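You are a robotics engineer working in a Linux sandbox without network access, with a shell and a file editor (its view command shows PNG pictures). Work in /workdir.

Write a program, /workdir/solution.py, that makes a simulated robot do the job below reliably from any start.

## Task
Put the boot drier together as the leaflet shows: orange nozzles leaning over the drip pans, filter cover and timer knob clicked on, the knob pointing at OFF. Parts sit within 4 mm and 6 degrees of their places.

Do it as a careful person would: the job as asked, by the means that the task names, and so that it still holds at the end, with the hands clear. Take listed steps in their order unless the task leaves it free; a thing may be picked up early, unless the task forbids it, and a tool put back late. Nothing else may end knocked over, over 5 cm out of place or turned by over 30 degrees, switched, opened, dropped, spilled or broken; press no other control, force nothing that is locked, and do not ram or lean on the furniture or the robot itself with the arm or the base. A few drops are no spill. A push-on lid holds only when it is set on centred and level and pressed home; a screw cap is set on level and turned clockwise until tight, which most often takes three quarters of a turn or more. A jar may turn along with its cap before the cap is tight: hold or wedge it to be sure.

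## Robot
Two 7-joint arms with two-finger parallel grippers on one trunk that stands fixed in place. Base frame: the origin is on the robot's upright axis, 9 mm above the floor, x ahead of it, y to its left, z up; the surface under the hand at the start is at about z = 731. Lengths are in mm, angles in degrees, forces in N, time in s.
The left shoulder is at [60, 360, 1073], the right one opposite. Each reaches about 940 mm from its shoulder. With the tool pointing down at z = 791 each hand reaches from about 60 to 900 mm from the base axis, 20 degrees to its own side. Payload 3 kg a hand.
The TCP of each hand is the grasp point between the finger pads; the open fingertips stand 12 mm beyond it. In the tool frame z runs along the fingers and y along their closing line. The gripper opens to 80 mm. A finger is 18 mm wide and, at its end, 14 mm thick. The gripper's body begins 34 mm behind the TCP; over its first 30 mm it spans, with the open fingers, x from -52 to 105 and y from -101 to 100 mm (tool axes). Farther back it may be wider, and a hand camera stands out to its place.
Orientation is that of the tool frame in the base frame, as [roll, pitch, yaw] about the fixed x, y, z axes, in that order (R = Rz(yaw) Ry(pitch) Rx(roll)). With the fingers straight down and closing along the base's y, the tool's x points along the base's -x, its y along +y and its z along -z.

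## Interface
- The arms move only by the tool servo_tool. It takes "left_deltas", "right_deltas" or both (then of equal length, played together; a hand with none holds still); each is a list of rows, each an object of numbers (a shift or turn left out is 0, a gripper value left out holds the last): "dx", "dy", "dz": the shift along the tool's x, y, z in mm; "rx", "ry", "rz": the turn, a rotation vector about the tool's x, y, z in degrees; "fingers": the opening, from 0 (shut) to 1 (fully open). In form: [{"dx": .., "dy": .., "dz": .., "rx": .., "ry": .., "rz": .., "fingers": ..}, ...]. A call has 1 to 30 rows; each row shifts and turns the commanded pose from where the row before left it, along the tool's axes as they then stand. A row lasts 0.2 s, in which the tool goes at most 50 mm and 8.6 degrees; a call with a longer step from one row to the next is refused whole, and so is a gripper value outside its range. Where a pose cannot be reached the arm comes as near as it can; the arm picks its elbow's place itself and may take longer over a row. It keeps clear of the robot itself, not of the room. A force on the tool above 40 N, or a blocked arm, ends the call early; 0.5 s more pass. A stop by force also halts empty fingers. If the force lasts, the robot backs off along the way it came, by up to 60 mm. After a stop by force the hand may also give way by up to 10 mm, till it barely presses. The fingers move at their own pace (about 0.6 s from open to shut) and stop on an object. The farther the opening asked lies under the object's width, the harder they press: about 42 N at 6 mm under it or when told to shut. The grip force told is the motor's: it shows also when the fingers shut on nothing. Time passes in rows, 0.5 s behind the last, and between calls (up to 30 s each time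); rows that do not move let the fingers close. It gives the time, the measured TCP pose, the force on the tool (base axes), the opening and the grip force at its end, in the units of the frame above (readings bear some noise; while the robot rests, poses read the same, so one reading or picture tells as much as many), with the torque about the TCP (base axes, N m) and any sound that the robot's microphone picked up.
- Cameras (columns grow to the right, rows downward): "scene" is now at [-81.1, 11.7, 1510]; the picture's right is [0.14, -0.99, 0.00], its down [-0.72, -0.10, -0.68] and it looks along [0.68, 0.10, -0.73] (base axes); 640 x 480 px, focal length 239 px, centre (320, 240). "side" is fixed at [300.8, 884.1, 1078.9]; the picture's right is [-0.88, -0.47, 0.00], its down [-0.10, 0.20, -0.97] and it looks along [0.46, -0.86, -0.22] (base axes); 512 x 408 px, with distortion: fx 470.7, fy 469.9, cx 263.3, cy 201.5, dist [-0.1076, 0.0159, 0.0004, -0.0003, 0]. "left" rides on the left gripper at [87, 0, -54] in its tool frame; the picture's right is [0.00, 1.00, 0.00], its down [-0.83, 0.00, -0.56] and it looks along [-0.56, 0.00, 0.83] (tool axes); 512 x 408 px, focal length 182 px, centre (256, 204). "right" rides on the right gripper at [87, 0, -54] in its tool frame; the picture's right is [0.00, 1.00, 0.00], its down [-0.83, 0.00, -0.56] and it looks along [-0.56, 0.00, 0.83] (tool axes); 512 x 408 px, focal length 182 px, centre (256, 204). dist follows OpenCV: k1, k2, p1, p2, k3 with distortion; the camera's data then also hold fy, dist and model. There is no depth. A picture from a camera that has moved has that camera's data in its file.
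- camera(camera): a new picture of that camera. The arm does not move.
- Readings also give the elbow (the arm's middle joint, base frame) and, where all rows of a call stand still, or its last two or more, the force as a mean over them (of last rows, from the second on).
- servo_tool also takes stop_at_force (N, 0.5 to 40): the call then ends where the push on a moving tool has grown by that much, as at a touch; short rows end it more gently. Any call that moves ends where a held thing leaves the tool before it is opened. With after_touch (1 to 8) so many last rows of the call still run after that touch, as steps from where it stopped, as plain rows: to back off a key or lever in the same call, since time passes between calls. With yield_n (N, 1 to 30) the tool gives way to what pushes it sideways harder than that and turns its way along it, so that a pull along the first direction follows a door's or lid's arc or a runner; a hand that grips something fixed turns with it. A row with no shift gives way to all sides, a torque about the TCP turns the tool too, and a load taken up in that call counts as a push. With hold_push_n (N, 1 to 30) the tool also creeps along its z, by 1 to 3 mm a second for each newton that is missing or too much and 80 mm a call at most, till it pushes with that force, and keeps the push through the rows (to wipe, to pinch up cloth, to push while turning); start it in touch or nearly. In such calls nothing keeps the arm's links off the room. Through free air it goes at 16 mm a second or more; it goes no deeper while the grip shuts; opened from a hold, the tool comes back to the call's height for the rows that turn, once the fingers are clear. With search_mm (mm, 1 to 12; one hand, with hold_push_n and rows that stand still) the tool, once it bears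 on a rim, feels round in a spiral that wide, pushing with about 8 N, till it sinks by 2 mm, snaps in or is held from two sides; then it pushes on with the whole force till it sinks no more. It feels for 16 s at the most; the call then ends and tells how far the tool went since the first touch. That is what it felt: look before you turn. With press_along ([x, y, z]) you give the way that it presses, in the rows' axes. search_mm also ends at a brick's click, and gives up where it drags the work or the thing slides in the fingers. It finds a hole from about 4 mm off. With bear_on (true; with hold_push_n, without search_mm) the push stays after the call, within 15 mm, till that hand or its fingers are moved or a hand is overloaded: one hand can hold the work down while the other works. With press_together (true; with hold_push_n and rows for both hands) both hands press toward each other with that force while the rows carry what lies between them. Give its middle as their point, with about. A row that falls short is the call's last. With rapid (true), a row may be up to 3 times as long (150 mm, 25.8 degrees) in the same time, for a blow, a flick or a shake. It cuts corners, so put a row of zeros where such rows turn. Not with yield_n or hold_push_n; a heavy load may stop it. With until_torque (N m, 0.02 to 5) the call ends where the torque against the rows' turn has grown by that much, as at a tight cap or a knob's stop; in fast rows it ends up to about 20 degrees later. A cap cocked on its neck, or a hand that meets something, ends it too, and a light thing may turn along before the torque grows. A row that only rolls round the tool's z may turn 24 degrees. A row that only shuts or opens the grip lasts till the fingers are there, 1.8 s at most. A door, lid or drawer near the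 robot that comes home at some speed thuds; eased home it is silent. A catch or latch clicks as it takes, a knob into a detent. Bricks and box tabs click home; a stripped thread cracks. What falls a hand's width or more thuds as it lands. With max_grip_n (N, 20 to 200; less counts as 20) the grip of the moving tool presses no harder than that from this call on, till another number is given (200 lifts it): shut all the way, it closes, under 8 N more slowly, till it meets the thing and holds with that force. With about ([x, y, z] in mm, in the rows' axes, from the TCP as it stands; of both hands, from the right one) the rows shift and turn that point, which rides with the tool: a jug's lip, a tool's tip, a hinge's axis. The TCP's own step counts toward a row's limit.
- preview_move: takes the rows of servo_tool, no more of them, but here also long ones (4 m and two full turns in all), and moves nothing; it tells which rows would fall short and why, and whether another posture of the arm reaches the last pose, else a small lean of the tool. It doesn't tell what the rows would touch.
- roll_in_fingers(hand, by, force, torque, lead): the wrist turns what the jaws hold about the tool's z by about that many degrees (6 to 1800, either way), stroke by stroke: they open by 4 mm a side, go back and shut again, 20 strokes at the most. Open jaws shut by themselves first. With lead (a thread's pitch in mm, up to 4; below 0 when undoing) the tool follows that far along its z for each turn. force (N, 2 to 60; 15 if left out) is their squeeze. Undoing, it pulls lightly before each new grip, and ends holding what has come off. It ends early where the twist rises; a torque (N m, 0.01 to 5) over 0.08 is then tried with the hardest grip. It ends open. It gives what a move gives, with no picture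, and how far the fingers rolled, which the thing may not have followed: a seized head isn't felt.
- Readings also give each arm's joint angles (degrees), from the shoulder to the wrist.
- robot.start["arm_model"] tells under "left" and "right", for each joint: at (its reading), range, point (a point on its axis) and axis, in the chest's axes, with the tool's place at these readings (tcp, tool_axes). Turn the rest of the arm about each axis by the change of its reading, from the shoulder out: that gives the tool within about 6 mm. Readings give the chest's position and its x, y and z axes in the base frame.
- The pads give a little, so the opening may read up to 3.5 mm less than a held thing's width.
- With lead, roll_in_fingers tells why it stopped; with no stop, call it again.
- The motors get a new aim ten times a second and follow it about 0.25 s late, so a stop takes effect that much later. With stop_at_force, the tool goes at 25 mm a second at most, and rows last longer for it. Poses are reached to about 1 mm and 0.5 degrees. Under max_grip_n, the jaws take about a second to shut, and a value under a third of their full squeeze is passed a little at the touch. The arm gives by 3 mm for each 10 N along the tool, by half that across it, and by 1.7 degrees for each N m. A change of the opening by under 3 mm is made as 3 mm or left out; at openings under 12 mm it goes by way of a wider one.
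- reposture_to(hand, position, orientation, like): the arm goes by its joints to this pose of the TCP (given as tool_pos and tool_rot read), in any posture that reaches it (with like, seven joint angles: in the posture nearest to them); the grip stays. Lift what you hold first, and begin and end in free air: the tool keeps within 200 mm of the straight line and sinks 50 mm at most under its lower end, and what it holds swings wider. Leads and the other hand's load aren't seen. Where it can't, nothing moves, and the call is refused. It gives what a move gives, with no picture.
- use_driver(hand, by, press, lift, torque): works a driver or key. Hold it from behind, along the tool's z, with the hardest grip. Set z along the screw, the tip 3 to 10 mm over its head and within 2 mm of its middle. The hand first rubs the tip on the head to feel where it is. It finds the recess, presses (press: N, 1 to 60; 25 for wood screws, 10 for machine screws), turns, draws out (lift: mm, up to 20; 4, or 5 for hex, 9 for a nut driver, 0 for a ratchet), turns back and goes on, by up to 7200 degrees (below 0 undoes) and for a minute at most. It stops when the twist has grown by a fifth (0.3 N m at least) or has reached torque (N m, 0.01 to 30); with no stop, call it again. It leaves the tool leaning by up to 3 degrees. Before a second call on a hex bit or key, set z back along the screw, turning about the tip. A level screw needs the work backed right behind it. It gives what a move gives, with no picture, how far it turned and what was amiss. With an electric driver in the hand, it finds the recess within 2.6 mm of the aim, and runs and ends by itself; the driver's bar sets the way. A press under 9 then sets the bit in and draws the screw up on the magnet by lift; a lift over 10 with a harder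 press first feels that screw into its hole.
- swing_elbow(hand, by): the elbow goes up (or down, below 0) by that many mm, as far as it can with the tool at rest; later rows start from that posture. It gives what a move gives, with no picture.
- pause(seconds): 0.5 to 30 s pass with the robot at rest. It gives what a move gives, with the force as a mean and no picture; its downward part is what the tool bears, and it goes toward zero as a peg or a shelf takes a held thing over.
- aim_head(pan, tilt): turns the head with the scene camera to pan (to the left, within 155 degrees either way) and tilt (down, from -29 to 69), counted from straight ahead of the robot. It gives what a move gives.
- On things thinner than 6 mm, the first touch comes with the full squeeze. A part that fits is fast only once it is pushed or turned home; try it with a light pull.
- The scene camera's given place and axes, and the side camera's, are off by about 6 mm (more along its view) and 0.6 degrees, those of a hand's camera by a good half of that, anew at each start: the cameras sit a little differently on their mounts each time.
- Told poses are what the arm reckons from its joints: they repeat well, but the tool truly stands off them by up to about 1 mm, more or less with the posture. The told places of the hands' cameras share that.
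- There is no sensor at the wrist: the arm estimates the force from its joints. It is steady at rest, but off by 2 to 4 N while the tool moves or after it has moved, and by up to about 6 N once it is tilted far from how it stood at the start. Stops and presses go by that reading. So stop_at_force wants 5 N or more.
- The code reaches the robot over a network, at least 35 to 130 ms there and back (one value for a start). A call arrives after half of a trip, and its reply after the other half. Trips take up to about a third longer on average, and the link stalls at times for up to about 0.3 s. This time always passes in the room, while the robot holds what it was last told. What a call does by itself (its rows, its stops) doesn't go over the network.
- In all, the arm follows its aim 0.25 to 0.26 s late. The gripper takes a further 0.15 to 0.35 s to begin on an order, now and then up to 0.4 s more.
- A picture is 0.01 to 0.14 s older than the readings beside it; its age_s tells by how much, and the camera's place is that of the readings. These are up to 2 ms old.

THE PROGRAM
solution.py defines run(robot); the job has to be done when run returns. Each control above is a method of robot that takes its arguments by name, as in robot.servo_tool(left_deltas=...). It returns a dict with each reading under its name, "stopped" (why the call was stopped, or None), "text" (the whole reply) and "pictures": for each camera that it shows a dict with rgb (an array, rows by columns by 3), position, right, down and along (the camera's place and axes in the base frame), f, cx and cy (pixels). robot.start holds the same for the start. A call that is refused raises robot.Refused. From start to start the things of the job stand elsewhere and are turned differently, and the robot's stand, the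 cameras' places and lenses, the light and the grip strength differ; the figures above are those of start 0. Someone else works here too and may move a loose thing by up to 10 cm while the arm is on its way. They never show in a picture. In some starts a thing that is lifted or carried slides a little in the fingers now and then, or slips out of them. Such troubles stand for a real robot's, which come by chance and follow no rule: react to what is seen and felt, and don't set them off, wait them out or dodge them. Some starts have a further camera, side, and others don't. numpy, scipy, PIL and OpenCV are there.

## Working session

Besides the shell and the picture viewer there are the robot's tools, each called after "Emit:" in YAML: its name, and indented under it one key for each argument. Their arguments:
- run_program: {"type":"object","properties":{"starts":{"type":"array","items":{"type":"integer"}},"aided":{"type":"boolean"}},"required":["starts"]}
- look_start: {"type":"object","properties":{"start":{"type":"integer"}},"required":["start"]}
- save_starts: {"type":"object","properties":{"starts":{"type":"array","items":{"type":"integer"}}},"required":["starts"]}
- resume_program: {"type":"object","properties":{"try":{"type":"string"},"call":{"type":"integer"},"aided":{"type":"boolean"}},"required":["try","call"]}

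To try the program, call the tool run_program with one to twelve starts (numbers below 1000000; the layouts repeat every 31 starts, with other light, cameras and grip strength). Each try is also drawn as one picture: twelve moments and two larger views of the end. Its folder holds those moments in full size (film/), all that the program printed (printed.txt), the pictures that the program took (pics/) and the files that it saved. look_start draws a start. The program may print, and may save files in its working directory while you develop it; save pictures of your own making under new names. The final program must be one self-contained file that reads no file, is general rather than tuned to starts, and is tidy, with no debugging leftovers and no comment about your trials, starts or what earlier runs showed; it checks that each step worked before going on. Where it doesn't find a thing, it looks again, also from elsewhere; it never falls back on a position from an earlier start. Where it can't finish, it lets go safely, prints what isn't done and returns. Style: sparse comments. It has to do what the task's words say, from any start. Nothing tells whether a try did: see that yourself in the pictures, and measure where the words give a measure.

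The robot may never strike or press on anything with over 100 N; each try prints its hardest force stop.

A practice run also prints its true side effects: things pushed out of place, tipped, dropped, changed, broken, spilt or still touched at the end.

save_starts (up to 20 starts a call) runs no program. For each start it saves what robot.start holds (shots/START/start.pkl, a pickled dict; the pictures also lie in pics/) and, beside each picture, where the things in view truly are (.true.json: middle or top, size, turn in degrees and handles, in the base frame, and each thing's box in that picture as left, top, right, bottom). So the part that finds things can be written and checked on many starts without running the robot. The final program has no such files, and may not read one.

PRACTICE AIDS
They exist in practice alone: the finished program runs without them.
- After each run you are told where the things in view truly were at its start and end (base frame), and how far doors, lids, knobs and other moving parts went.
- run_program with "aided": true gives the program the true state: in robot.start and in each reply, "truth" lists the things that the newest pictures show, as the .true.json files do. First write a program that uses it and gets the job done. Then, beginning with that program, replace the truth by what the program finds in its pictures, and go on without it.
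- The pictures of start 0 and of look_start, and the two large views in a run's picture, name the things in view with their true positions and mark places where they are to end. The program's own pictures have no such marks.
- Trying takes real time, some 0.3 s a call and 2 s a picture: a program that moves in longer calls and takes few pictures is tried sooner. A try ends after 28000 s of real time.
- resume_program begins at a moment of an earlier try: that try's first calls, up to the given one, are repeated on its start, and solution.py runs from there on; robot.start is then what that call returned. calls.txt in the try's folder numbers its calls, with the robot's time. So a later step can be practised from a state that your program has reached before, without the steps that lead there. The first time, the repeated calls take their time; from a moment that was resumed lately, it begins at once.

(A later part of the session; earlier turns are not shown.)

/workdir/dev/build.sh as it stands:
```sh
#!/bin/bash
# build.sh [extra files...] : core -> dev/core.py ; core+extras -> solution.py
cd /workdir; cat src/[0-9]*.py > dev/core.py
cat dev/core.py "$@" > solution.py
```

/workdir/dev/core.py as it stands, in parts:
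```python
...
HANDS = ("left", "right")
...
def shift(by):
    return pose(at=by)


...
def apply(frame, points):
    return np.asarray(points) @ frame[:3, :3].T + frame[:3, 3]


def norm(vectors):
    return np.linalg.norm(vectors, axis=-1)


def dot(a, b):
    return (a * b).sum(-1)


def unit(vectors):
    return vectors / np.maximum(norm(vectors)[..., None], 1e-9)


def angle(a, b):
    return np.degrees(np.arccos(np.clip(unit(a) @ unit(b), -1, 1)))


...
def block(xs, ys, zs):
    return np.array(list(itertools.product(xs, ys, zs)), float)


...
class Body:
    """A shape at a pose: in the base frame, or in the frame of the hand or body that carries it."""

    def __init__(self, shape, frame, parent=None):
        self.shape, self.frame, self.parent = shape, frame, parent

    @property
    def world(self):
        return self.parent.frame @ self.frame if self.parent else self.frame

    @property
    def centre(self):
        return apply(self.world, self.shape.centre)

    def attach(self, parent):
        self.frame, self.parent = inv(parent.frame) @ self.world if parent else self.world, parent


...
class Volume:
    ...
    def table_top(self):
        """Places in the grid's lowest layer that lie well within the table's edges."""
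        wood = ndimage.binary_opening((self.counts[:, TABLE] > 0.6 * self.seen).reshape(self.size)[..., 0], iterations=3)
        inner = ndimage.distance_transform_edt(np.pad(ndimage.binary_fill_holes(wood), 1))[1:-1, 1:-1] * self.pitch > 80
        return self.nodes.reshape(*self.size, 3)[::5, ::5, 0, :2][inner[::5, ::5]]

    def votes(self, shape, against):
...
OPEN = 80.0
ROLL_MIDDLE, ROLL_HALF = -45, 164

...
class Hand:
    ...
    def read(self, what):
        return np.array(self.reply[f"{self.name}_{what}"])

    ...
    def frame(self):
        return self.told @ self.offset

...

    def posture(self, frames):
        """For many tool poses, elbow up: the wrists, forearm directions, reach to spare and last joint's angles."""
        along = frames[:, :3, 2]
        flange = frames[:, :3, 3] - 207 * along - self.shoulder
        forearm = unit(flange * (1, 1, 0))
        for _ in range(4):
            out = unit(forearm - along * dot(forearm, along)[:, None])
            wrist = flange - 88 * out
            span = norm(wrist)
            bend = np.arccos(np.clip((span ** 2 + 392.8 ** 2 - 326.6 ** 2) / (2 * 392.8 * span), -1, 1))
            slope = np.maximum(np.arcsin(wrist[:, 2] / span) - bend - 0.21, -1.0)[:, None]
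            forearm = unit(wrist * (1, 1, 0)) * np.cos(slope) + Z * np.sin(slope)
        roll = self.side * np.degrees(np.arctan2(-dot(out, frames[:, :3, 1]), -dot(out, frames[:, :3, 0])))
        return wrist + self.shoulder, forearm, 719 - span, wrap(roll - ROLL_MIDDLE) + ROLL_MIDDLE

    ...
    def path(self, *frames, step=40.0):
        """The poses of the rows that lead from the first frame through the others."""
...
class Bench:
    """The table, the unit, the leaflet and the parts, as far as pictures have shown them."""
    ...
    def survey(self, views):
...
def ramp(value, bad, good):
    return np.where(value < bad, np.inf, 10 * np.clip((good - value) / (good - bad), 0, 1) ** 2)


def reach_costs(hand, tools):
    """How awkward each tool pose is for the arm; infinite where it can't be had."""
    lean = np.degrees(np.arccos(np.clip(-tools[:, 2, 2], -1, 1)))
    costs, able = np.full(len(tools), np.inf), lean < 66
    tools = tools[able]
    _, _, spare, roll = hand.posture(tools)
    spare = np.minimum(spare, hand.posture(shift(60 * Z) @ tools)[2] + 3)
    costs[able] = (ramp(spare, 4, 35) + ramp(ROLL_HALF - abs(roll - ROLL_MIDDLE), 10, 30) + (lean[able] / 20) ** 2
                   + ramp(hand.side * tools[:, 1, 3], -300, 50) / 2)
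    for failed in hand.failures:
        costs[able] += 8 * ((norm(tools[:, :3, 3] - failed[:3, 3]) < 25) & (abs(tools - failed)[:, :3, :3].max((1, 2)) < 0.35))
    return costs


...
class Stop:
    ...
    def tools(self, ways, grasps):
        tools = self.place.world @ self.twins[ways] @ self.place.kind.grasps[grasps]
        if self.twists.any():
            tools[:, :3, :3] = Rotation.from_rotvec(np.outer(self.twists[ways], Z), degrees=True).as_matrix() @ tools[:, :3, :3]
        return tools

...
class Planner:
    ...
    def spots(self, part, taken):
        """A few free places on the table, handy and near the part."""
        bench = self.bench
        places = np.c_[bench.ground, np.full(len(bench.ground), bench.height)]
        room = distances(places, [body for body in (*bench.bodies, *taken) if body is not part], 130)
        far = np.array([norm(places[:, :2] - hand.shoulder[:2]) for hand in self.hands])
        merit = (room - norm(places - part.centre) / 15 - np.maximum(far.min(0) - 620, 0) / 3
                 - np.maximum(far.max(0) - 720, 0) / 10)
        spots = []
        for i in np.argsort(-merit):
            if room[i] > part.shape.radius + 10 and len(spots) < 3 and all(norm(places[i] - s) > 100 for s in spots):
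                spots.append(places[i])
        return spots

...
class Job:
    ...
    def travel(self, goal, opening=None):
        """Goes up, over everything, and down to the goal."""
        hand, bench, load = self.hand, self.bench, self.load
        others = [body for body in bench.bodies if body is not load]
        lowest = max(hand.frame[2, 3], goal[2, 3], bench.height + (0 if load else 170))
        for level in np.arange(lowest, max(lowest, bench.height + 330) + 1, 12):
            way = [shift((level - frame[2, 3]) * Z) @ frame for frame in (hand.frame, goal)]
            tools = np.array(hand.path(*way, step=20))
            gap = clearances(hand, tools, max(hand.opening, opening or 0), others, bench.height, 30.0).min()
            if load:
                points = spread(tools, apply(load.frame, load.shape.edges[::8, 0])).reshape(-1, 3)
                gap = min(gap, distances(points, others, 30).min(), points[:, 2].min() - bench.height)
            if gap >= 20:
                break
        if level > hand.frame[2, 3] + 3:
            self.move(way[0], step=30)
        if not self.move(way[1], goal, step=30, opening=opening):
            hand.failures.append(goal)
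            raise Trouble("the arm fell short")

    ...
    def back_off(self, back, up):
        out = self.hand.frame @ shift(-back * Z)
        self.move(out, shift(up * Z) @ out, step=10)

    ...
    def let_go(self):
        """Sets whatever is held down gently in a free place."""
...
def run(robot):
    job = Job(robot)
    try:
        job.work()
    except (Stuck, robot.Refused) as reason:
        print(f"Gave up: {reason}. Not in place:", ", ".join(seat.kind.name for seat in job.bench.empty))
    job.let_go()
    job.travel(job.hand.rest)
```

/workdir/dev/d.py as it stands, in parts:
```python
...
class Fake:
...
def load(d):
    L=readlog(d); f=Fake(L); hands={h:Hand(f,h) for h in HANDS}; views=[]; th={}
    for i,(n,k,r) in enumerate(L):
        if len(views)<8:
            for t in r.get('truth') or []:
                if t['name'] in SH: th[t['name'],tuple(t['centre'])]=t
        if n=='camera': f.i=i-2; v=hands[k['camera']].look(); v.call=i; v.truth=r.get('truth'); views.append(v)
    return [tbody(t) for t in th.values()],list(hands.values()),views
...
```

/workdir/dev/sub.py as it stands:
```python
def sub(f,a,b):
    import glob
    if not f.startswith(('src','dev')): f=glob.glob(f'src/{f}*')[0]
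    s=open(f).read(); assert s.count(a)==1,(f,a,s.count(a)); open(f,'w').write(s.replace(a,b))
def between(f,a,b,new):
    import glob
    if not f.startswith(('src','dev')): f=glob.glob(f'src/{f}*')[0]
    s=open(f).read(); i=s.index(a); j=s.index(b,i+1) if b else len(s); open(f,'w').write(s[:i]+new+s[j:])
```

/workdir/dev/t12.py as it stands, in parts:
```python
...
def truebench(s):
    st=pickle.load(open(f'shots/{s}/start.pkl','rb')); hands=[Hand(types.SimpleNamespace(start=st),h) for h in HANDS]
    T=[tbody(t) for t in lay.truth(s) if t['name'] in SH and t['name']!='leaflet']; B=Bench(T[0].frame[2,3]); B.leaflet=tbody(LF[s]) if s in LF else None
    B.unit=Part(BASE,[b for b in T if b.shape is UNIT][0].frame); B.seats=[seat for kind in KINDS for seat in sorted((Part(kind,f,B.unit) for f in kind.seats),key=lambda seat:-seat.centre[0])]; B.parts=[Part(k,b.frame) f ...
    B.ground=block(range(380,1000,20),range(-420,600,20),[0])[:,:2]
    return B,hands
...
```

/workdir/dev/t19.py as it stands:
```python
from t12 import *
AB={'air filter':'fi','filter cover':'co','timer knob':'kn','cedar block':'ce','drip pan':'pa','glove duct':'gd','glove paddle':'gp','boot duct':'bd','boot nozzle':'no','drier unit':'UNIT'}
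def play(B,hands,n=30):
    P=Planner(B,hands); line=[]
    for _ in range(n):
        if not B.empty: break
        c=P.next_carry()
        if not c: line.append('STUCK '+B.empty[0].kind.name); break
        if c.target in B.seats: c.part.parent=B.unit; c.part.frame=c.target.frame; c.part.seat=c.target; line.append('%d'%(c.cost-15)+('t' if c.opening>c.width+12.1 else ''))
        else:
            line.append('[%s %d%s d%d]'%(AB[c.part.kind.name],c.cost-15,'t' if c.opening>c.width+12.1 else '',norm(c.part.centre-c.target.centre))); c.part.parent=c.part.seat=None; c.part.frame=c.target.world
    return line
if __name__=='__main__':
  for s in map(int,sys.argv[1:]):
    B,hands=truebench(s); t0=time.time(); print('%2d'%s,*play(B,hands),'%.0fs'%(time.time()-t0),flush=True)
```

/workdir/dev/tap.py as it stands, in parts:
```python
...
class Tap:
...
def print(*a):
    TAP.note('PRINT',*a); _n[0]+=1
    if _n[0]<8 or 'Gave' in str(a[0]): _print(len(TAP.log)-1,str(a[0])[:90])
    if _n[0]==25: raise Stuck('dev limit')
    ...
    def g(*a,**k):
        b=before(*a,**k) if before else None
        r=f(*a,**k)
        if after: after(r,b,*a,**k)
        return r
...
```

```bash
cd /workdir && export OMP_NUM_THREADS=1 && python -c "
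import pickle,numpy as np,glob
np.set_printoptions(suppress=True,linewidth=200)
for d in sorted(glob.glob('runs/011_*/log.pkl')):
    L=pickle.load(open(d,'rb'))
    for h in ('left','right'):
        Q=np.array([r[h+'_joint angles'] for n,k,r in L if h+'_deltas' in k]); print(d,h,len(Q),Q.min(0).round(),Q.max(0).round())
    print({r['text'].split('\n')[i][:110] for n,k,r in L for i,l in enumerate(r['text'].split('\n')) if 'reach' in l or 'body' in l})
R=np.load('dev/joints.npy'); ok=(abs(R[:,4])<70)
print(np.percentile(R[ok,7],[0,1,5,50]),np.percentile(R[ok,9],[0,1,5,50]))
e=(R[:,6]-R[:,10]+180)%360-180
print(np.percentile(e[ok],[0,1,5,50,95,99,100]))
"
```

```text
runs/011_start1/log.pkl left 123 [ -56.  -21.  -21.   50.  -46.  -14. -169.] [ 48.  63.  58. 158.  13.  88. 101.]
runs/011_start1/log.pkl right 75 [-148.  -22.  -21.   52.  -49.    9. -139.] [ 41.  66. 123. 153.   8.  90.  92.]
set()
runs/011_start12/log.pkl left 7 [ -24.  -21.  -20.   64.  -27.   57. -139.] [ 17.  40.  20. 140.   6.  87.  22.]
runs/011_start12/log.pkl right 170 [ -13.  -26.  -41.   42.  -28.    4. -138.] [ 45.  68.  21. 163.  22.  88.  83.]
set()
runs/011_start28/log.pkl left 42 [ -23.  -22.  -23.   63.  -50.   21. -142.] [ 19.  47.  50. 142.   6.  87.  50.]
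runs/011_start28/log.pkl right 22 [ -49.  -21.  -20.   63.  -38.   17. -138.] [ 17.  59.  44. 140.   6.  87.  73.]
set()
[ 6.  8. 23. 53.] [216.   277.34 328.45 609.5 ]
[-45.   -26.66  -5.     3.    33.65  44.33  63.  ]
```

```bash
cd /workdir && export OMP_NUM_THREADS=1 && cat > dev/t22.py <<'E'
from d import *
for d in sys.argv[1:]:
    L=pickle.load(open(d+'/log.pkl','rb')); f=Fake(L); H={h:Hand(f,h) for h in HANDS}; last=None
    for i,(n,k,r) in enumerate(L):
        for h in HANDS:
            if h+'_deltas' in k:
                hd=H[h]; hd.reply=r; F=hd.told; w,fa,sp,roll=hd.posture(F[None]); fa=fa[0]; al=F[:3,2]
                aside=unit(np.cross(Z,fa)); under=np.cross(aside,fa)
                q=hd.read('joint angles')
                if (abs(q[0])>60 or q[5]<15 or abs(q[4])>60) and (last is None or abs(q-last).max()>25):
                    last=q; print(i,h,F[:3,3].round(),q.round(),np.array([np.degrees(np.arcsin(al@under)),719-sp[0],roll[0],angle(al,-Z)]).round(),hd.read('elbow'))
E
python dev/t22.py runs/011_start1 runs/011_start12
```

```text
106 right [ 410. -126.  764.] [ 32.  21.   1. 150.  -2.   9.  28.] [ 33. 349.  26.   0.] [ 222.  -256.2 1337.1]
129 left [476. 217. 815.] [  26.   15.  -12.  155.  -30.   -6. -148.] [  17.  312. -168.   15.] [ 212.2  305.8 1357.2]
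325 right [ 420. -599. 1074.] [-148.   40.  123.  138.  -35.   71.   -5.] [ 60. 401. -34.   0.] [ -46.9 -509.1 1342.8]
326 left [719. 281. 868.] [-24.  35.  31. 119.   9.   6. -47.] [ 10. 529. -87.  30.] [ 294.1  418.  1293.2]
341 left [667. 187. 949.] [ 12.  16.   1. 126. -44.  13.  57.] [ 10. 479.  66.  30.] [ 223.   323.1 1353.9]
60 right [300. -79. 802.] [ 40.   9.   8. 161.  -4.  10.  51.] [ 33. 289.  48.   0.] [ 152.  -266.9 1372.1]
```

```bash
cd /workdir && export OMP_NUM_THREADS=1 && PYTHONPATH=dev python - <<'E'
from sub import *
sub('60','''    _, _, spare, roll = hand.posture(tools)
    spare = np.minimum(spare, hand.posture(shift(60 * Z) @ tools)[2] + 3)
    costs[able] = (ramp(spare, 4, 35) + ramp(ROLL_HALF - abs(roll - ROLL_MIDDLE), 10, 30) + (lean[able] / 20) ** 2
                   + ramp(hand.side * tools[:, 1, 3], -300, 50) / 2)
''','''    _, forearm, span, roll = hand.posture(tools)
    spare = LONGEST - np.maximum(span, hand.posture(shift(60 * Z) @ tools)[2] - 3)
    wrist_bend = dot(tools[:, :3, 2], np.cross(unit(np.cross(Z, forearm)), forearm))
    costs[able] = (ramp(spare, 4, 35) + ramp(span, 270, 380) + ramp(wrist_bend, 0.25, 0.55) + (lean[able] / 20) ** 2
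                   + ramp(ROLL_HALF - abs(roll - ROLL_MIDDLE), 10, 30) + ramp(hand.side * tools[:, 1, 3], -300, 50) / 2)
''')
sub('40','return wrist + self.shoulder, forearm, 719 - span,','return wrist + self.shoulder, forearm, span,')
sub('40','the wrists, forearm directions, reach to spare and last joint','the wrists, forearms, spans from the shoulder and last joint')
sub('40','ROLL_MIDDLE, ROLL_HALF = -45, 164','LONGEST, ROLL_MIDDLE, ROLL_HALF = 719, -45, 164')
sub('40','''    def posture(self, frames):''','''    @property
    def wound_up(self):
        return abs(self.read("joint angles")[:5:2]).max() > 95

    def unwind(self):
        """Goes by the joints to a plain posture high over the table."""
        self.reply = self.robot.reposture_to(hand=self.name, position=[560, 330 * self.side, self.shoulder[2] + 30],
                                             orientation=[180, 0, 180], like=[3, 0, 0, 120, 0, 60, 3])

    def posture(self, frames):''')
sub('35','''        """Places in the grid's lowest layer that lie well within the table's edges."""''','''        """Places in the grid's lowest layer that lie well within the table's edges, and how far."""''')
sub('35','''        inner = ndimage.distance_transform_edt(np.pad(ndimage.binary_fill_holes(wood), 1))[1:-1, 1:-1] * self.pitch > 80
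        return self.nodes.reshape(*self.size, 3)[::5, ::5, 0, :2][inner[::5, ::5]]
''','''        inset = ndimage.distance_transform_edt(np.pad(ndimage.binary_fill_holes(wood), 1))[1:-1:5, 1:-1:5] * self.pitch
        return self.nodes.reshape(*self.size, 3)[::5, ::5, 0, :2][inset > 80], inset[inset > 80]
''')
sub('65','''        places = np.c_[bench.ground, np.full(len(bench.ground), bench.height)]
''','''        places, inset = bench.ground
        places = np.c_[places, np.full(len(places), bench.height)]
''')
sub('65','''                 - np.maximum(far.max(0) - 720, 0) / 10)''','''                 - np.maximum(far.max(0) - 720, 0) / 10 - np.maximum(180 - inset, 0) / 2)''')
sub('70','''        hand, bench, load = self.hand, self.bench, self.load
        others =''','''        hand, bench, load = self.hand, self.bench, self.load
        if hand.wound_up:
            self.back_off(0, max(bench.height + 330 - hand.frame[2, 3], 0))
            hand.unwind()
        others =''')
sub('dev/t12.py','B.ground=block(range(380,1000,20),range(-420,600,20),[0])[:,:2]','g=block(range(380,1000,20),range(-420,600,20),[0])[:,:2]; B.ground=g,g[:,0]-300')
E
dev/build.sh dev/tap.py; cd /workdir; python - <<'E'
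import sys; sys.path.insert(0,'dev')
from d import *
T,hands,views=load('runs/012_start26'); B=Bench(740); B.survey(views[:8]); g,ins=B.ground; print(g.min(0),g.max(0),B.height)
im=np.zeros((900,700,3),np.uint8)
for p,i in zip(g,ins): cv2.circle(im,(int(p[0]/2),int(450-p[1]/2)),3,(0,int(min(i,255)),255-int(min(i,255))),-1)
for b in B.bodies:
    c=apply(b.world,b.shape.corners); cv2.polylines(im,[cv2.convexHull(np.c_[c[:,0]/2,450-c[:,1]/2].astype(np.int32))],True,(255,255,255))
cv2.imwrite('pics/g.png',im)
E
ls runs/012_start26
```

```text
[ 340. -440.] [1060.  620.] 733.376537927834
calls.txt
film
film.png
log.pkl
log.txt
pics
printed.txt
solution.py
```

```bash
cd /workdir && export OMP_NUM_THREADS=1 && (python dev/t19.py $(seq 0 15) > /tmp/a.txt & python dev/t19.py $(seq 16 30) > /tmp/b.txt; wait; grep -h "\[\|STUCK" /tmp/a.txt /tmp/b.txt)
```

```text
 0 17 3 10 28 13 13 3 11 [no 72t d425] 5 13 8 [bd 33 d299] 16 5 11 11s
 5 [co 1 d363] [UNIT 10 d36] 14 2 18 9 14 12 0 1 11 2 8 8 8 3 9s
 6 9 9 9 8 23 12 18 [gp 13 d342] 7 6 10 2 2 11 5 6s
 7 9 1 11 10 12 12 [bd 44t d368] 8 15 7 12 22 2 [no 24 d304] 5 [no 25 d344] 5 14s
 8 15 1 9 10 26 13 0 14t 0 2 1 1 [no 57 d452] 3 3 7s
12 [co 11 d499] [gd 1 d46] [UNIT 11 d108] 9 2 9 8 18 12 1 1 0 0 19 2 20 3 12s
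14 [fi 4 d378] [UNIT 15 d71] 11 2 10 7 28 13 1 30t 1 0 27 4 [no 45 d244] 25 4 7s
16 9 11 9 7 14 12 2 1 9 1 4 [no 10 d397] 3 5 3 6s
17 16 7 9 7 22 14 0 5 7 16t [bd 26 d282] 1 8 4 3 6s
18 [co 1 d501] [UNIT 10 d107] 11 2 13 7 19 12 0 8 1 1 20 2 [no 35 d171] 16 4 11s
19 [fi 51 d155] 9 14 10 9 14 13 22 [gd 42t d373] 0 0 11 1 3 3 6 6s
21 9 2 10 8 [bd 0 d226] 21 [no 3 d261] 13 1 13 19 2 1 24 3 3 8s
25 16 5 [kn 44 d315] 10 9 12 14 3 0 6 0 1 1 3 3 6s
27 31 3 9 9 12 [pa 57 d110] 12 1 1 0 0 1 1 3 4 6s
28 [UNIT 10 d54] 9 2 9 24 12 15 6 2 1 0 2 1 4 3 8s
```

```bash
cd /workdir && export OMP_NUM_THREADS=1 && PYTHONPATH=dev python - <<'E'
from sub import *
sub('70','''    except (Stuck, robot.Refused) as reason:
        print(f"Gave up: {reason}. Not in place:", ", ".join(seat.kind.name for seat in job.bench.empty))
    job.let_go()
    job.travel(job.hand.rest)
''','''    except (Stuck, Trouble, robot.Refused) as reason:
        print(f"Gave up: {reason}. Not in place:", ", ".join(seat.kind.name for seat in job.bench.empty) or "all parts")
    try:
        job.let_go()
        job.travel(job.hand.rest)
    except (Trouble, robot.Refused) as reason:
        print(f"The hand isn't parked: {reason}")
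''')
E
dev/build.sh dev/tap.py; cat > dev/ev.py <<'E'
import pickle,sys,glob,numpy as np,re
SE={'air filter':([(-30,-42)],0,180),'filter cover':([(-30,-42)],0,180),'timer knob':([(40,-46)],0,360),'cedar block':([(0,8)],0,1),'drip pan':([(-105,-38),(105,-38)],0,180),'glove duct':([(-38,54),(38,54)],0,180),'glove paddle':([(-38,54),(38,54)],39,180),'boot duct':([(-110,48),(110,48)],0,180),'boot nozzle':([(-110,35),(110,35)],77,360)}
for d in sorted(sum((glob.glob(f'runs/{a}*') for a in sys.argv[1:]),[])):
    L=pickle.load(open(d+'/log.pkl','rb')); txt=open(d+'/log.txt').read()
    T=max([r.get('truth') or [] for n,k,r in L if n=='camera'][-4:][::-1],key=len)
    out=[]
    U=[t for t in T if t['name']=='drier unit']
    for t in T if U else []:
        if t['name'] in SE:
            u=U[0]; a=np.radians(u['yaw']); R=np.array([[np.cos(a),np.sin(a)],[-np.sin(a),np.cos(a)]]); p=R@(np.array(t['centre'][:2])-u['centre'][:2]); S,z,m=SE[t['name']]
            e=min(np.linalg.norm(p-s) for s in S); dz=t['foot_top_z'][0]-u['foot_top_z'][0]-52.3-z; dy=(t['yaw']-u['yaw']+m/2)%m-m/2
            if e>2.5 or abs(dz)>2.5 or abs(dy)>2.5 or min(t['tilt'],180-t['tilt'])>2 or t['tilt']>90 or t['name']=='timer knob': out.append('%s %.1f z%.1f y%d t%d'%(t['name'],e,dz,dy,t['tilt']))
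    print(d[5:],len(L),'calls',L[-1][2].get('clock'),'s',txt.count('CARRY'),'carries',txt.count('SLID'),'slid?',len(T),out)
    P=re.findall(r'(\d+) PRINT (.*)',txt)
    for n,p in P[:8]+P[8:][-1:]: print('     ',n,p[:150])
    if 'Traceback' in txt: print(txt[-400:])
E
python dev/ev.py 011
```

```text
011_start1 363 calls 618.6 s 14 carries 0 slid? 16 ['air filter 0.5 z2.7 y0 t0', 'timer knob 0.8 z0.7 y3 t0']
011_start12 352 calls 401.1 s 70 carries 0 slid? 16 ['boot duct 430.1 z-52.3 y48 t0', 'boot nozzle 217.3 z-129.3 y-14 t0', 'glove duct 393.5 z-52.3 y7 t0', 'glove paddle 328.7 z-91.3 y-31 t0', 'drip pan 323.4 z-52.3 y33 t0', 'boot duct 313.7 z-52.3 y77 t0', 'boot nozzle 222.2 z-129.3 y-48 t0', 'glove duct 424.8 z-52.3 y61 t0', 'glove paddle 304.1 z-91.3 y-7 t0', 'drip pan 222.8 z-52.3 y4 t0', 'air filter 301.2 z-52.3 y-72 t0', 'cedar block 247.3 z-52.3 y0 t0', 'filter cover 514.8 z-52.3 y1 t0', 'timer knob 340.0 z-52.3 y-90 t0']
      85 the drier unit isn't where it was
      89 the drier unit isn't where it was
      93 the drier unit isn't where it was
      97 the drier unit isn't where it was
      101 the drier unit isn't where it was
      105 the drier unit isn't where it was
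      109 the drier unit isn't where it was
      113 the drier unit isn't where it was
      349 Gave up: too many setbacks. Not in place: air filter, filter cover, timer knob, cedar block, drip pan, drip pan, glove duct, glove duct, glove paddle,
011_start28 115 calls 228.3 s 4 carries 0 slid? 15 ['boot duct 315.3 z-52.3 y55 t0', 'boot nozzle 149.9 z-129.3 y-109 t0', 'glove duct 103.3 z-52.3 y58 t0', 'glove paddle 275.0 z-91.3 y34 t0', 'drip pan 225.5 z-52.3 y70 t0', 'boot duct 152.9 z-52.3 y14 t0', 'boot nozzle 274.5 z-129.3 y42 t0', 'glove duct 277.1 z-52.3 y5 t0', 'glove paddle 268.7 z-91.3 y74 t0', 'drip pan 211.3 z-52.3 y0 t0', 'air filter 0.5 z2.7 y0 t0', 'cedar block 192.4 z-52.3 y0 t0', 'timer knob 0.6 z0.7 y0 t0']
      111 Gave up: no way to bring a cedar block to its place. Not in place: cedar block, drip pan, drip pan, glove duct, glove duct, glove paddle, glove paddle
```

Emit:
run_program:
  starts: [12,28,0,11,10,7]
  aided: true

```text
start 12: the program ran to its end; ended at 328 s after 182 calls; force stops 0; side effects: none; picture: runs/013_start12/film.png
truly, at the start (base frame, mm): drier unit middle [816.0, 1.0, 776.0], turned -179.0 degrees; boot duct middle [717.0, 384.0, 788.0], turned 47.0 degrees; boot nozzle middle [681.0, 187.0, 785.0], turned 165.0 degrees; glove duct middle [547.0, 299.0, 768.0], turned -174.0 degrees; glove paddle middle [803.0, 278.0, 786.0], turned -32.0 degrees; drip pan middle [346.0, 99.0, 749.0], turned -148.0 degrees; boot duct middle [573.0, -344.0, 788.0], turned 76.0 degrees; boot nozzle middle [647.0, -251.0, 785.0], turned 131.0 degrees; glove duct middle [633.0, -115.0, 768.0], turned -69.0 degrees; glove paddle middle [533.0, -281.0, 786.0], turned -8.0 degrees; drip pan middle [524.0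, -129.0, 749.0], turned 3.0 degrees; air filter middle [506.0, 112.0, 751.0], turned -73.0 degrees; cedar block middle [522.0, 10.0, 753.0], turned 1.0 degrees; filter cover middle [599.0, -39.0, 754.0], turned 42.0 degrees; timer knob middle [447.0, -138.0, 750.0], turned 89.0 degrees; leaflet middle [886.0, -387.0, 873.0], turned -106.0 degrees
truly, at the end (base frame, mm): drier unit middle [723.0, -8.0, 776.0], turned 175.0 degrees; boot duct middle [717.0, 384.0, 788.0], turned 47.0 degrees; boot nozzle middle [681.0, 187.0, 785.0], turned 165.0 degrees; glove duct middle [547.0, 299.0, 768.0], turned -174.0 degrees; glove paddle middle [803.0, 278.0, 786.0], turned -32.0 degrees; drip pan middle [346.0, 99.0, 749.0], turned -148.0 degrees; boot duct middle [573.0, -344.0, 788.0], turned 76.0 degrees; boot nozzle middle [647.0, -251.0, 785.0], turned 131.0 degrees; glove duct middle [402.0, -20.0, 768.0], turned -30.0 degrees; glove paddle middle [533.0, -281.0, 786.0], turned -8.0 degrees; drip pan middle [524.0, -129.0, 749.0], turned 3.0 degrees; air filter middle [756.0, 31.0, 809.0], turned 175.0 degrees; cedar block middle [522.0, 10.0, 753.0], turned 1.0 degrees; filter cover middle [499.0, 441.0, 754.0], turned -90.0 degrees; timer knob middle [447.0, -138.0, 750.0], turned 89.0 degrees
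127 the air filter doesn't sit as it should
180 Gave up: can't find a air filter. Not in place:

start 28: the program ran to its end; ended at 758 s after 402 calls; force stops 0; side effects: none; picture: runs/013_start28/film.png
truly, at the start (base frame, mm): drier unit middle [703.0, 116.0, 766.0], turned -84.0 degrees; boot duct middle [499.0, 448.0, 778.0], turned 151.0 degrees; boot nozzle middle [812.0, 339.0, 776.0], turned 167.0 degrees; glove duct middle [842.0, 157.0, 758.0], turned -26.0 degrees; glove paddle middle [563.0, 369.0, 777.0], turned 130.0 degrees; drip pan middle [415.0, 203.0, 740.0], turned -14.0 degrees; boot duct middle [798.0, -135.0, 778.0], turned -70.0 degrees; boot nozzle middle [770.0, -264.0, 776.0], turned -42.0 degrees; glove duct middle [789.0, -192.0, 758.0], turned 101.0 degrees; glove paddle middle [643.0, -166.0, 777.0], turned -10.0 degrees; drip pan middle [501.0, -131.0, 740.0], turned 96.0 degrees; air filter middle [466.0, 119.0, 742.0], turned 4.0 degrees; cedar block middle [862.0, 16.0, 744.0], turned 102.0 degrees; filter cover middle [486.0, -38.0, 745.0], turned 61.0 degrees; timer knob middle [525.0, -199.0, 741.0], turned 175.0 degrees
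truly, at the end (base frame, mm): drier unit middle [663.0, 53.0, 766.0], turned -83.0 degrees; boot duct middle [698.0, 168.0, 831.0], turned -83.0 degrees; boot nozzle middle [685.0, 166.0, 906.0], turned -83.0 degrees; glove duct middle [712.0, 97.0, 811.0], turned -84.0 degrees; glove paddle middle [712.0, 96.0, 869.0], turned 96.0 degrees; drip pan middle [613.0, 153.0, 793.0], turned 96.0 degrees; boot duct middle [723.0, -51.0, 831.0], turned -84.0 degrees; boot nozzle middle [710.0, -52.0, 906.0], turned -84.0 degrees; glove duct middle [721.0, 21.0, 811.0], turned 97.0 degrees; glove paddle middle [720.0, 22.0, 869.0], turned 97.0 degrees; drip pan middle [637.0, -57.0, 793.0], turned -83.0 degrees; air filter middle [618.0, 78.0, 797.0], turned -84.0 degrees; cedar block middle [671.0, 54.0, 797.0], turned -29.0 degrees; filter cover middle [618.0, 78.0, 798.0], turned -83.0 degrees; timer knob middle [622.0, 8.0, 794.0], turned -83.0 degrees
33 the drier unit isn't where it was

start 0: the program ran to its end; ended at 685 s after 403 calls; force stops 0; side effects: none; picture: runs/013_start0/film.png
truly, at the start (base frame, mm): drier unit middle [802.0, 125.0, 767.0], turned -91.0 degrees; boot duct middle [831.0, 449.0, 779.0], turned -89.0 degrees; boot nozzle middle [967.0, 296.0, 776.0], turned -45.0 degrees; glove duct middle [627.0, 127.0, 759.0], turned -172.0 degrees; glove paddle middle [627.0, 276.0, 777.0], turned -66.0 degrees; drip pan middle [777.0, 368.0, 740.0], turned -141.0 degrees; boot duct middle [815.0, -129.0, 779.0], turned -61.0 degrees; boot nozzle middle [864.0, -285.0, 776.0], turned -154.0 degrees; glove duct middle [487.0, -157.0, 759.0], turned -149.0 degrees; glove paddle middle [676.0, -169.0, 777.0],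 turned 8.0 degrees; drip pan middle [539.0, -51.0, 740.0], turned -105.0 degrees; air filter middle [627.0, 186.0, 742.0], turned 140.0 degrees; cedar block middle [753.0, -95.0, 744.0], turned 64.0 degrees; filter cover middle [663.0, 24.0, 745.0], turned -97.0 degrees; timer knob middle [675.0, -93.0, 741.0], turned -48.0 degrees
truly, at the end (base frame, mm): drier unit middle [802.0, 125.0, 767.0], turned -91.0 degrees; boot duct middle [852.0, 234.0, 832.0], turned 89.0 degrees; boot nozzle middle [838.0, 234.0, 906.0], turned -91.0 degrees; glove duct middle [854.0, 86.0, 812.0], turned -91.0 degrees; glove paddle middle [854.0, 86.0, 869.0], turned 89.0 degrees; drip pan middle [761.0, 21.0, 793.0], turned 88.0 degrees; boot duct middle [847.0, 14.0, 832.0], turned -92.0 degrees; boot nozzle middle [834.0, 14.0, 906.0], turned -92.0 degrees; glove duct middle [856.0, 161.0, 812.0], turned 89.0 degrees; glove paddle middle [856.0, 161.0, 869.0], turned 89.0 degrees; drip pan middle [767.0, 231.0, 793.0], turned -91.0 degrees; air filter middle [760.0, 155.0, 796.0], turned -91.0 degrees; cedar block middle [810.0, 125.0, 797.0], turned 48.0 degrees; filter cover middle [760.0, 156.0, 798.0], turned 89.0 degrees; timer knob middle [755.0, 86.0, 794.0], turned -91.0 degrees

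start 11: the program ran to its end; ended at 919 s after 499 calls; force stops 0; side effects: none; picture: runs/013_start11/film.png
truly, at the start (base frame, mm): drier unit middle [680.0, 80.0, 782.0], turned -108.0 degrees; boot duct middle [862.0, 341.0, 794.0], turned -18.0 degrees; boot nozzle middle [758.0, 306.0, 791.0], turned -176.0 degrees; glove duct middle [619.0, 366.0, 774.0], turned -58.0 degrees; glove paddle middle [689.0, 411.0, 792.0], turned -141.0 degrees; drip pan middle [324.0, 188.0, 755.0], turned -120.0 degrees; boot duct middle [699.0, -144.0, 794.0], turned 132.0 degrees; boot nozzle middle [603.0, -299.0, 791.0], turned -72.0 degrees; glove duct middle [561.0, -226.0, 774.0], turned -61.0 degrees; glove paddle middle [780.0, -163.0, 792.0], turned -175.0 degrees; drip pan middle [514.0, -136.0, 755.0], turned 157.0 degrees; air filter middle [485.0, 148.0, 757.0], turned 35.0 degrees; cedar block middle [414.0, -135.0, 759.0], turned 71.0 degrees; filter cover middle [449.0, 58.0, 760.0], turned -3.0 degrees; timer knob middle [460.0, -212.0, 756.0], turned -129.0 degrees; leaflet middle [952.0, -268.0, 879.0], turned -92.0 degrees
truly, at the end (base frame, mm): drier unit middle [678.0, 81.0, 782.0], turned -107.0 degrees; boot duct middle [755.0, 171.0, 847.0], turned -107.0 degrees; boot nozzle middle [742.0, 176.0, 921.0], turned -107.0 degrees; glove duct middle [740.0, 101.0, 827.0], turned -107.0 degrees; glove paddle middle [740.0, 101.0, 884.0], turned 73.0 degrees; drip pan middle [610.0, -9.0, 808.0], turned 73.0 degrees; boot duct middle [691.0, -38.0, 847.0], turned -107.0 degrees; boot nozzle middle [678.0, -34.0, 921.0], turned -107.0 degrees; glove duct middle [718.0, 29.0, 827.0], turned 73.0 degrees; glove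 paddle middle [719.0, 29.0, 884.0], turned -107.0 degrees; drip pan middle [672.0, 193.0, 808.0], turned -107.0 degrees; air filter middle [646.0, 122.0, 812.0], turned 73.0 degrees; cedar block middle [685.0, 78.0, 812.0], turned 63.0 degrees; filter cover middle [646.0, 122.0, 813.0], turned 73.0 degrees; timer knob middle [622.0, 56.0, 809.0], turned -107.0 degrees; splash guard middle [546.0, -881.0, 757.0], turned -92.0 degrees
139 no proper hold on the drip pan
344 the arm was stopped on its way
345 the boot duct left the fingers

start 10: the program ran to its end; ended at 1051 s after 582 calls; force stops 0; side effects: none; picture: runs/013_start10/film.png
truly, at the start (base frame, mm): drier unit middle [654.0, 116.0, 785.0], turned -92.0 degrees; boot duct middle [813.0, 250.0, 797.0], turned -84.0 degrees; boot nozzle middle [556.0, 422.0, 795.0], turned -7.0 degrees; glove duct middle [788.0, 318.0, 777.0], turned 93.0 degrees; glove paddle middle [689.0, 371.0, 796.0], turned 131.0 degrees; drip pan middle [443.0, 338.0, 759.0], turned -173.0 degrees; boot duct middle [744.0, -134.0, 797.0], turned -80.0 degrees; boot nozzle middle [677.0, -71.0, 795.0], turned -82.0 degrees; glove duct middle [671.0, -299.0, 777.0], turned 176.0 degrees; glove paddle middle [508.0, -94.0, 796.0], turned -152.0 degrees; drip pan middle [364.0, 79.0, 759.0], turned -94.0 degrees; air filter middle [516.0, 262.0, 761.0], turned -80.0 degrees; cedar block middle [410.0, 174.0, 763.0], turned -130.0 degrees; filter cover middle [487.0, 89.0, 764.0], turned -157.0 degrees; timer knob middle [403.0, -6.0, 760.0], turned 56.0 degrees; leaflet middle [963.0, -177.0, 882.0], turned -92.0 degrees
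truly, at the end (base frame, mm): drier unit middle [651.0, 116.0, 785.0], turned -91.0 degrees; boot duct middle [701.0, 226.0, 850.0], turned -90.0 degrees; boot nozzle middle [688.0, 226.0, 925.0], turned -90.0 degrees; glove duct middle [706.0, 154.0, 830.0], turned 89.0 degrees; glove paddle middle [705.0, 78.0, 888.0], turned 89.0 degrees; drip pan middle [614.0, 222.0, 812.0], turned -91.0 degrees; boot duct middle [698.0, 5.0, 850.0], turned -91.0 degrees; boot nozzle middle [685.0, 5.0, 925.0], turned -91.0 degrees; glove duct middle [705.0, 78.0, 830.0], turned 90.0 degrees; glove paddle middle [706.0, 153.0, 888.0], turned 89.0 degrees; drip pan middle [612.0, 11.0, 812.0], turned -91.0 degrees; air filter middle [610.0, 147.0, 816.0], turned -91.0 degrees; cedar block middle [660.0, 116.0, 816.0], turned 143.0 degrees; filter cover middle [610.0, 147.0, 817.0], turned 89.0 degrees; timer knob middle [605.0, 77.0, 813.0], turned -91.0 degrees; splash guard middle [571.0, -844.0, 761.0], turned -90.0 degrees
107 the cedar block isn't where it was
123 the cedar block isn't where it was
139 the cedar block isn't where it was
156 the cedar block isn't where it was
173 the cedar block isn't where it was
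189 the cedar block isn't where it was
211 the cedar block left the fingers

start 7: the program ran to its end; ended at 195 s after 95 calls; force stops 0; side effects: none; picture: runs/013_start7/film.png
truly, at the start (base frame, mm): drier unit middle [783.0, 37.0, 776.0], turned -99.0 degrees; boot duct middle [903.0, 26.0, 788.0], turned 165.0 degrees; boot nozzle middle [797.0, 288.0, 785.0], turned 89.0 degrees; glove duct middle [876.0, 403.0, 768.0], turned -117.0 degrees; glove paddle middle [628.0, 368.0, 786.0], turned 113.0 degrees; drip pan middle [654.0, 229.0, 749.0], turned -169.0 degrees; boot duct middle [805.0, -367.0, 788.0], turned 109.0 degrees; boot nozzle middle [849.0, -212.0, 785.0], turned 121.0 degrees; glove duct middle [652.0, 27.0, 768.0], turned 171.0 degrees; glove paddle middle [751.0, -245.0, 786.0], turned -20.0 degrees; drip pan middle [544.0, -150.0, 749.0], turned -172.0 degrees; air filter middle [603.0, 162.0, 751.0], turned 172.0 degrees; cedar block middle [637.0, -134.0, 753.0], turned 156.0 degrees; filter cover middle [569.0, 47.0, 754.0], turned 37.0 degrees; timer knob middle [568.0, -267.0, 750.0], turned 51.0 degrees
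truly, at the end (base frame, mm): drier unit middle [782.0, 37.0, 776.0], turned -99.0 degrees; boot duct middle [903.0, 26.0, 788.0], turned 165.0 degrees; boot nozzle middle [797.0, 288.0, 785.0], turned 89.0 degrees; glove duct middle [876.0, 403.0, 768.0], turned -117.0 degrees; glove paddle middle [628.0, 368.0, 786.0], turned 113.0 degrees; drip pan middle [654.0, 229.0, 749.0], turned -169.0 degrees; boot duct middle [805.0, -367.0, 788.0], turned 109.0 degrees; boot nozzle middle [849.0, -212.0, 785.0], turned 121.0 degrees; glove duct middle [652.0, 27.0, 768.0], turned 171.0 degrees; glove paddle middle [751.0, -245.0, 786.0], turned -20.0 degrees; drip pan middle [544.0, -150.0, 749.0], turned -172.0 degrees; air filter middle [745.0, 73.0, 807.0], turned 80.0 degrees; cedar block middle [637.0, -134.0, 753.0], turned 156.0 degrees; filter cover middle [569.0, 47.0, 754.0], turned 37.0 degrees; timer knob middle [568.0, -267.0, 750.0], turned 51.0 degrees; splash guard middle [527.0, -889.0, 751.0], turned -100.0 degrees
53 the air filter doesn't sit as it should
93 Gave up: can't find a air filter. Not in place:
```

```bash
cd /workdir && export OMP_NUM_THREADS=1 && sed -i 's/len(T),out)/len(T),out[:3])/' dev/ev.py; ex(){ awk -v a=$2 -v b=$3 '$1>=a && $1<=b' runs/013_start$1/log.txt | cut -c1-190; echo; }; ex 12 75 145; ex 7 25 68; ex 28 25 60; ex 10 100 125
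```

```text
79    see [-0.2  0.8 -1. ] U68 no97 ce86
81    grip 23.2 34.9 [ 0.9  0.9 -0.1]
87    see [ 0.3  0.4 -0.9] U70 no91 pa97 ce89
87 CARRY drier unit right cost 26 w 23.7 35.7 at [807.  -2. 774.] lean 0 0 [717.  -1. 774.] [38.  54.  70.3]
91    see [ 0.1  0.4 -1.2] U69 no97 pa95 ce86
93    grip 23.2 35.4 [ 0.8  0.1 -0.9]
99    see [-0.1  0.4 -0.9] U64 no93 gd98 pa85 fi52 ce72
99 CARRY air filter left cost 24 w 30 42.0 at [507. 112. 750.] lean 0 0 seat [-0.  0. 19.]
106    see [-0.4  0.9 -0.3] no94 gd96 pa94 pa89 fi79 ce63
108    grip 29.4 34.3 [-0.4  0.3  2. ]
111    see [-0.2  0.8  0. ] gd94 pa93 fi64 ce48 ('held', [-0.3, -0.0, 0.0], [-0.0, 0.0, 0.0])
111    SLID? 0.64 -> 0.84 [-0.9 -0.   0.9] [-0.1  1.2 -0. ]
115    see [ 0.7 -0.1 -0.2] U90 gp95 no84 fi59 no94 ('held', [-0.0, -0.1, -0.0], [-0.0, 0.0, 0.0])
115    SLID? 0.59 -> 0.69 [-1.  -0.1  1.3] [-0.1  2.7  0. ]
118    see [ 0.5 -0.1 -0.2] U91 no82 fi66 ('held', [0.1, -0.1, 0.0], [0.0, 0.0, -0.0])
118    SLID? 0.67 -> 0.82 [ 3.7 -0.  -3.8] [ -0.  -11.7   0. ]
120    !  3 (left hand): it sank and bears again, or is held from two sides; the comm [-0.5, 0.5, -0.9]
122    push 8.1 -> 6.8 True [-12.    6.7  28.8]
127    see [-0.  -0.2 -0. ] U87 gp93 no85 fi49 no77
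127 PRINT the air filter doesn't sit as it should
140    see [-0.1  0.1 -0.1] U78 gp94 no89 pa83 ce38
140    FOUND [] missing ['fi', 'ce'] 0.5s

28    mark 0.43 57.0 yaw 52.2 [51.0]
28 CARRY air filter left cost 24 w 30 42.0 at [603. 162. 751.] lean 0 0 seat [-0.  0. 19.]
33    see [-0.4  0.1  1. ] pa93 gp95 co93 gd91 no97 fi80
35    grip 29.3 44.1 [-0.3  0.7 -0.5]
38    see [-0.4 -0.3  0.9] pa96 co87 gd93 no95 fi65 ('held', [0.5, -0.0, 0.0], [-0.0, -0.0, -0.1])
38    SLID? 0.66 -> 0.90 [-0.6  0.   1.5] [ 0.1  0.  -0.2]
42    see [0.3 1.1 0.7] U91 pa74 co92 bd93 gd84 fi83 ('held', [0.0, 0.1, 0.0], [0.0, -0.0, -0.0])
45    see [0.6 1.1 0.8] U90 pa91 ce90 co91 bd97 gd82 fi80 ('held', [-0.1, 0.0, 0.0], [0.0, -0.0, -0.0])
47    !  3 (left hand): it sank and bears again, or is held from two sides; the comm [-1.1, -0.3, -0.2]
48    push 3.3 -> 3.1 True [-6.4  3.4 14.5]
53    see [0.3 0.6 0.8] U91 pa71 co92 bd90 gd85 fi54
53    settle fi 4.4 1.1 False
53 PRINT the air filter doesn't sit as it should
66    see [-0.1 -0.4  0.8] U81 pa89 gp94 ce92 pa95 co89 bd89 gd81 no88
66    FOUND [] missing ['fi'] 0.5s

28    mark 0.33 150.0 yaw 175.3 [175.0]
28 CARRY drier unit left cost 25 w 23.7 35.7 at [704. 116. 765.] lean 0 0 [670. 105. 765.] [-38.   54.   70.3]
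33    see [ 1.6 -0.1 -2.5] U25 gd93 gp98 ce59 no71
33 PRINT the drier unit isn't where it was
46    see [-0.4  0.  -1.4] U19 gd91 gp95 gp92 pa90 ce75 no84 bd77 fi53
46    see [-0.3 -0.1  1. ] U85 gd90 gp95 gp94 pa90 ce75 no85 bd84 fi52
46    FOUND [] missing [] 0.0s
46 CARRY drier unit left cost 25 w 23.7 35.7 at [711.  57. 765.] lean 0 0 [657.  49. 765.] [-38.   54.   70.3]
50    see [ 0.9  0.4 -0.8] U73 gd83 gp97 ce57 no49 bd97
52    grip 23.0 35.9 [-2.3  0.4  0.4]
58    see [ 0.3  0.2 -0.6] U74 gp95 bd96
58 CARRY air filter left cost 24 w 30 42.0 at [467. 117. 741.] lean 0 0 seat [-0.  0. 19.]

103    see [ 0.6 -0.2 -0.6] U91 ce90 kn77 bd91 co90 no47
103    mark 0.36 0.4 yaw -90.4 [-91.0]
103    settle kn 0.7 0.6 True
103 CARRY cedar block left cost 24 w 26 38.0 at [410. 173. 762.] lean 15 15 seat [ 1.4  1.4 20.2]
107    see [-1.6  0.1  1.3] pa85 ce35 pa85
107 PRINT the cedar block isn't where it was
120    see [ 2.1 -1.4  1. ] U58 gp94 no87 pa76 kn85 co83 pa73
120    FOUND [('ce', [410.0, 173.0, 762.0], [-0.0, -0.0, 1.0])] missing [] 0.3s
120 CARRY cedar block left cost 24 w 26 38.0 at [410. 173. 762.] lean 15 15 seat [ 1.4  1.4 20.2]
123    see [-1.6  0.8  1.2] pa86 pa80 ce44
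123 PRINT the cedar block isn't where it was
```

```bash
cd /workdir && cat dev/t21.py dev/util.py dev/mont.py
```

```text
from d import *
d=sys.argv[1]
scene,hands,views=load(d)
B=Bench(740); B.survey(views[:8]); V={v.call:v for v in views}; print(B.height,[h.mount.frame[:3,3] for h in hands])
ims=[]
for a in sys.argv[2:]:
    call,name=a.split(':'); v=V[int(call)]; sc=[tbody(t) for t in v.truth if t['name'] in SH]; b=min([b for b in sc if name in b.name],key=lambda b:norm(b.centre-v.frame[:3,3])); b.frame=inv(v.frame)@b.frame; b.parent=v.hand
    U=Unknown(b,(3,3,3,1,3,3),(0,0,0)); tr=fit([v],[b],[U],sc,(5,3,2,1.5)); print('  fit',U.change,support(tr,b))
    k=5; im=cv2.resize(np.clip(v.rgb[:,:,::-1],0,255).astype(np.uint8),None,fx=k,fy=k,interpolation=cv2.INTER_CUBIC)
    for bb in [b]+v.fingers:
      pts,px,n,_,_=v.outline(bb)
      for q in px: cv2.circle(im,tuple(((q+.5)*k).astype(int)),1,(0,255,0),-1)
    for q,w in zip(tr[0].found,tr[0].weight): cv2.circle(im,tuple(((q+.5)*k).astype(int)),2,(255,0,0),-1)
    ims.append(im[175*k:365*k,205*k:305*k][::-1,::-1])
cv2.imwrite('pics/k.png',np.hstack(ims))
import numpy as np,cv2,pickle
from scipy.spatial.transform import Rotation as Rot
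def proj(p,X):
    d=X-p['position']; z=d@p['along']
    return np.stack([p['cx']+p['f']*(d@p['right'])/z,p['cy']+p['f']*(d@p['down'])/z],-1)
def rectify(p,O,A,B,ra,rb,k=4,grid=10,off=-0.5):
    a=np.arange(ra[0],ra[1],1/k); b=np.arange(rb[0],rb[1],1/k if rb[1]>rb[0] else -1/k)
    X=O+a[None,:,None]*A+b[:,None,None]*B
    uv=(proj(p,X)+off).astype(np.float32)
    im=cv2.remap(np.ascontiguousarray(p['rgb'][:,:,::-1]),uv[...,0],uv[...,1],cv2.INTER_CUBIC)
    o=im.copy()
    for g in range(-400,400,grid):
        if min(ra)<=g<max(ra):
            i=int(round((g-ra[0])*k)); cv2.line(o,(i,0),(i,9999),(0,0,255) if g%50==0 else (255,255,0))
        if min(rb)<=g<=max(rb):
            i=int(round(abs(g-rb[0])*k)); cv2.line(o,(0,i),(9999,i),(0,0,255) if g%50==0 else (255,255,0))
    im=cv2.addWeighted(im,0.7,o,0.3,0)
    for g in range(-400,400,grid*2):
        if min(ra)<=g<max(ra): cv2.putText(im,str(g),(int((g-ra[0])*k)-8,10),0,0.35,(0,0,255))
        if min(rb)<=g<=max(rb): cv2.putText(im,str(g),(0,int(abs(g-rb[0])*k)+4),0,0.35,(0,0,255))
    return im
def tool(st,h): return np.array(st[h+'_tool_pos']),Rot.from_euler('xyz',st[h+'_tool_rot'],degrees=True).as_matrix()
import glob
def orbit(s,name):
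    return [(h,r['pictures'][h],st,r['truth']) for h,r,st in pickle.load(open(f'runs/006_start{s}/log.pkl','rb')) if r.get('part')==name]
def near(truth,name,xy):
    c=[t for t in truth if t['name']==name]
    return min(c,key=lambda t:np.linalg.norm(np.array(t['centre'][:2])-xy[:2])) if c else None
def tile(ims,cols):
    H=max(i.shape[0] for i in ims);W=max(i.shape[1] for i in ims)
    ims=[np.pad(i,((0,H-i.shape[0]),(0,W-i.shape[1]),(0,0))) for i in ims]
    while len(ims)%cols: ims.append(ims[0]*0)
    return np.vstack([np.hstack(ims[i:i+cols]) for i in range(0,len(ims),cols)])
def facing(p,c,half,px=300):
    d=c-p['position']; D=np.linalg.norm(d); d/=D
    a=np.cross(d,[0,0,1.]); a/=np.linalg.norm(a); b=np.cross(d,a)
    g=np.linspace(-half,half,px); X=c+g[None,:,None]*a+g[:,None,None]*b
    uv=(proj(p,X)-0.5).astype(np.float32)
    return cv2.remap(np.ascontiguousarray(p['rgb'][:,:,::-1]),uv[...,0],uv[...,1],cv2.INTER_CUBIC),dict(position=p['position'],along=d,right=a,down=b,f=(px-1)/2/half*D,cx=px/2-.5,cy=px/2-.5)
import sys,cv2,numpy as np
# mont.py out scale cols flip files...
out,sc,cols,flip=sys.argv[1],float(sys.argv[2]),int(sys.argv[3]),int(sys.argv[4])
ims=[]
for f in sys.argv[5:]:
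    crop=None
    if ':' in f: f,c=f.split(':'); crop=list(map(int,c.split(',')))
    i=cv2.imread(f)
    if crop: i=i[crop[1]:crop[3],crop[0]:crop[2]]
    if flip: i=i[::-1,::-1]
    i=cv2.resize(i,None,fx=sc,fy=sc,interpolation=cv2.INTER_CUBIC if sc>1 else cv2.INTER_AREA)
    cv2.putText(i,f.split('/')[-1],(3,12),0,0.4,(0,0,255),1); ims.append(i)
H=max(i.shape[0] for i in ims);W=max(i.shape[1] for i in ims)
ims=[np.pad(i,((0,H-i.shape[0]),(0,W-i.shape[1]),(0,0))) for i in ims]
while len(ims)%cols: ims.append(ims[0]*0)
cv2.imwrite(out,np.vstack([np.hstack(ims[i:i+cols]) for i in range(0,len(ims),cols)]))
```

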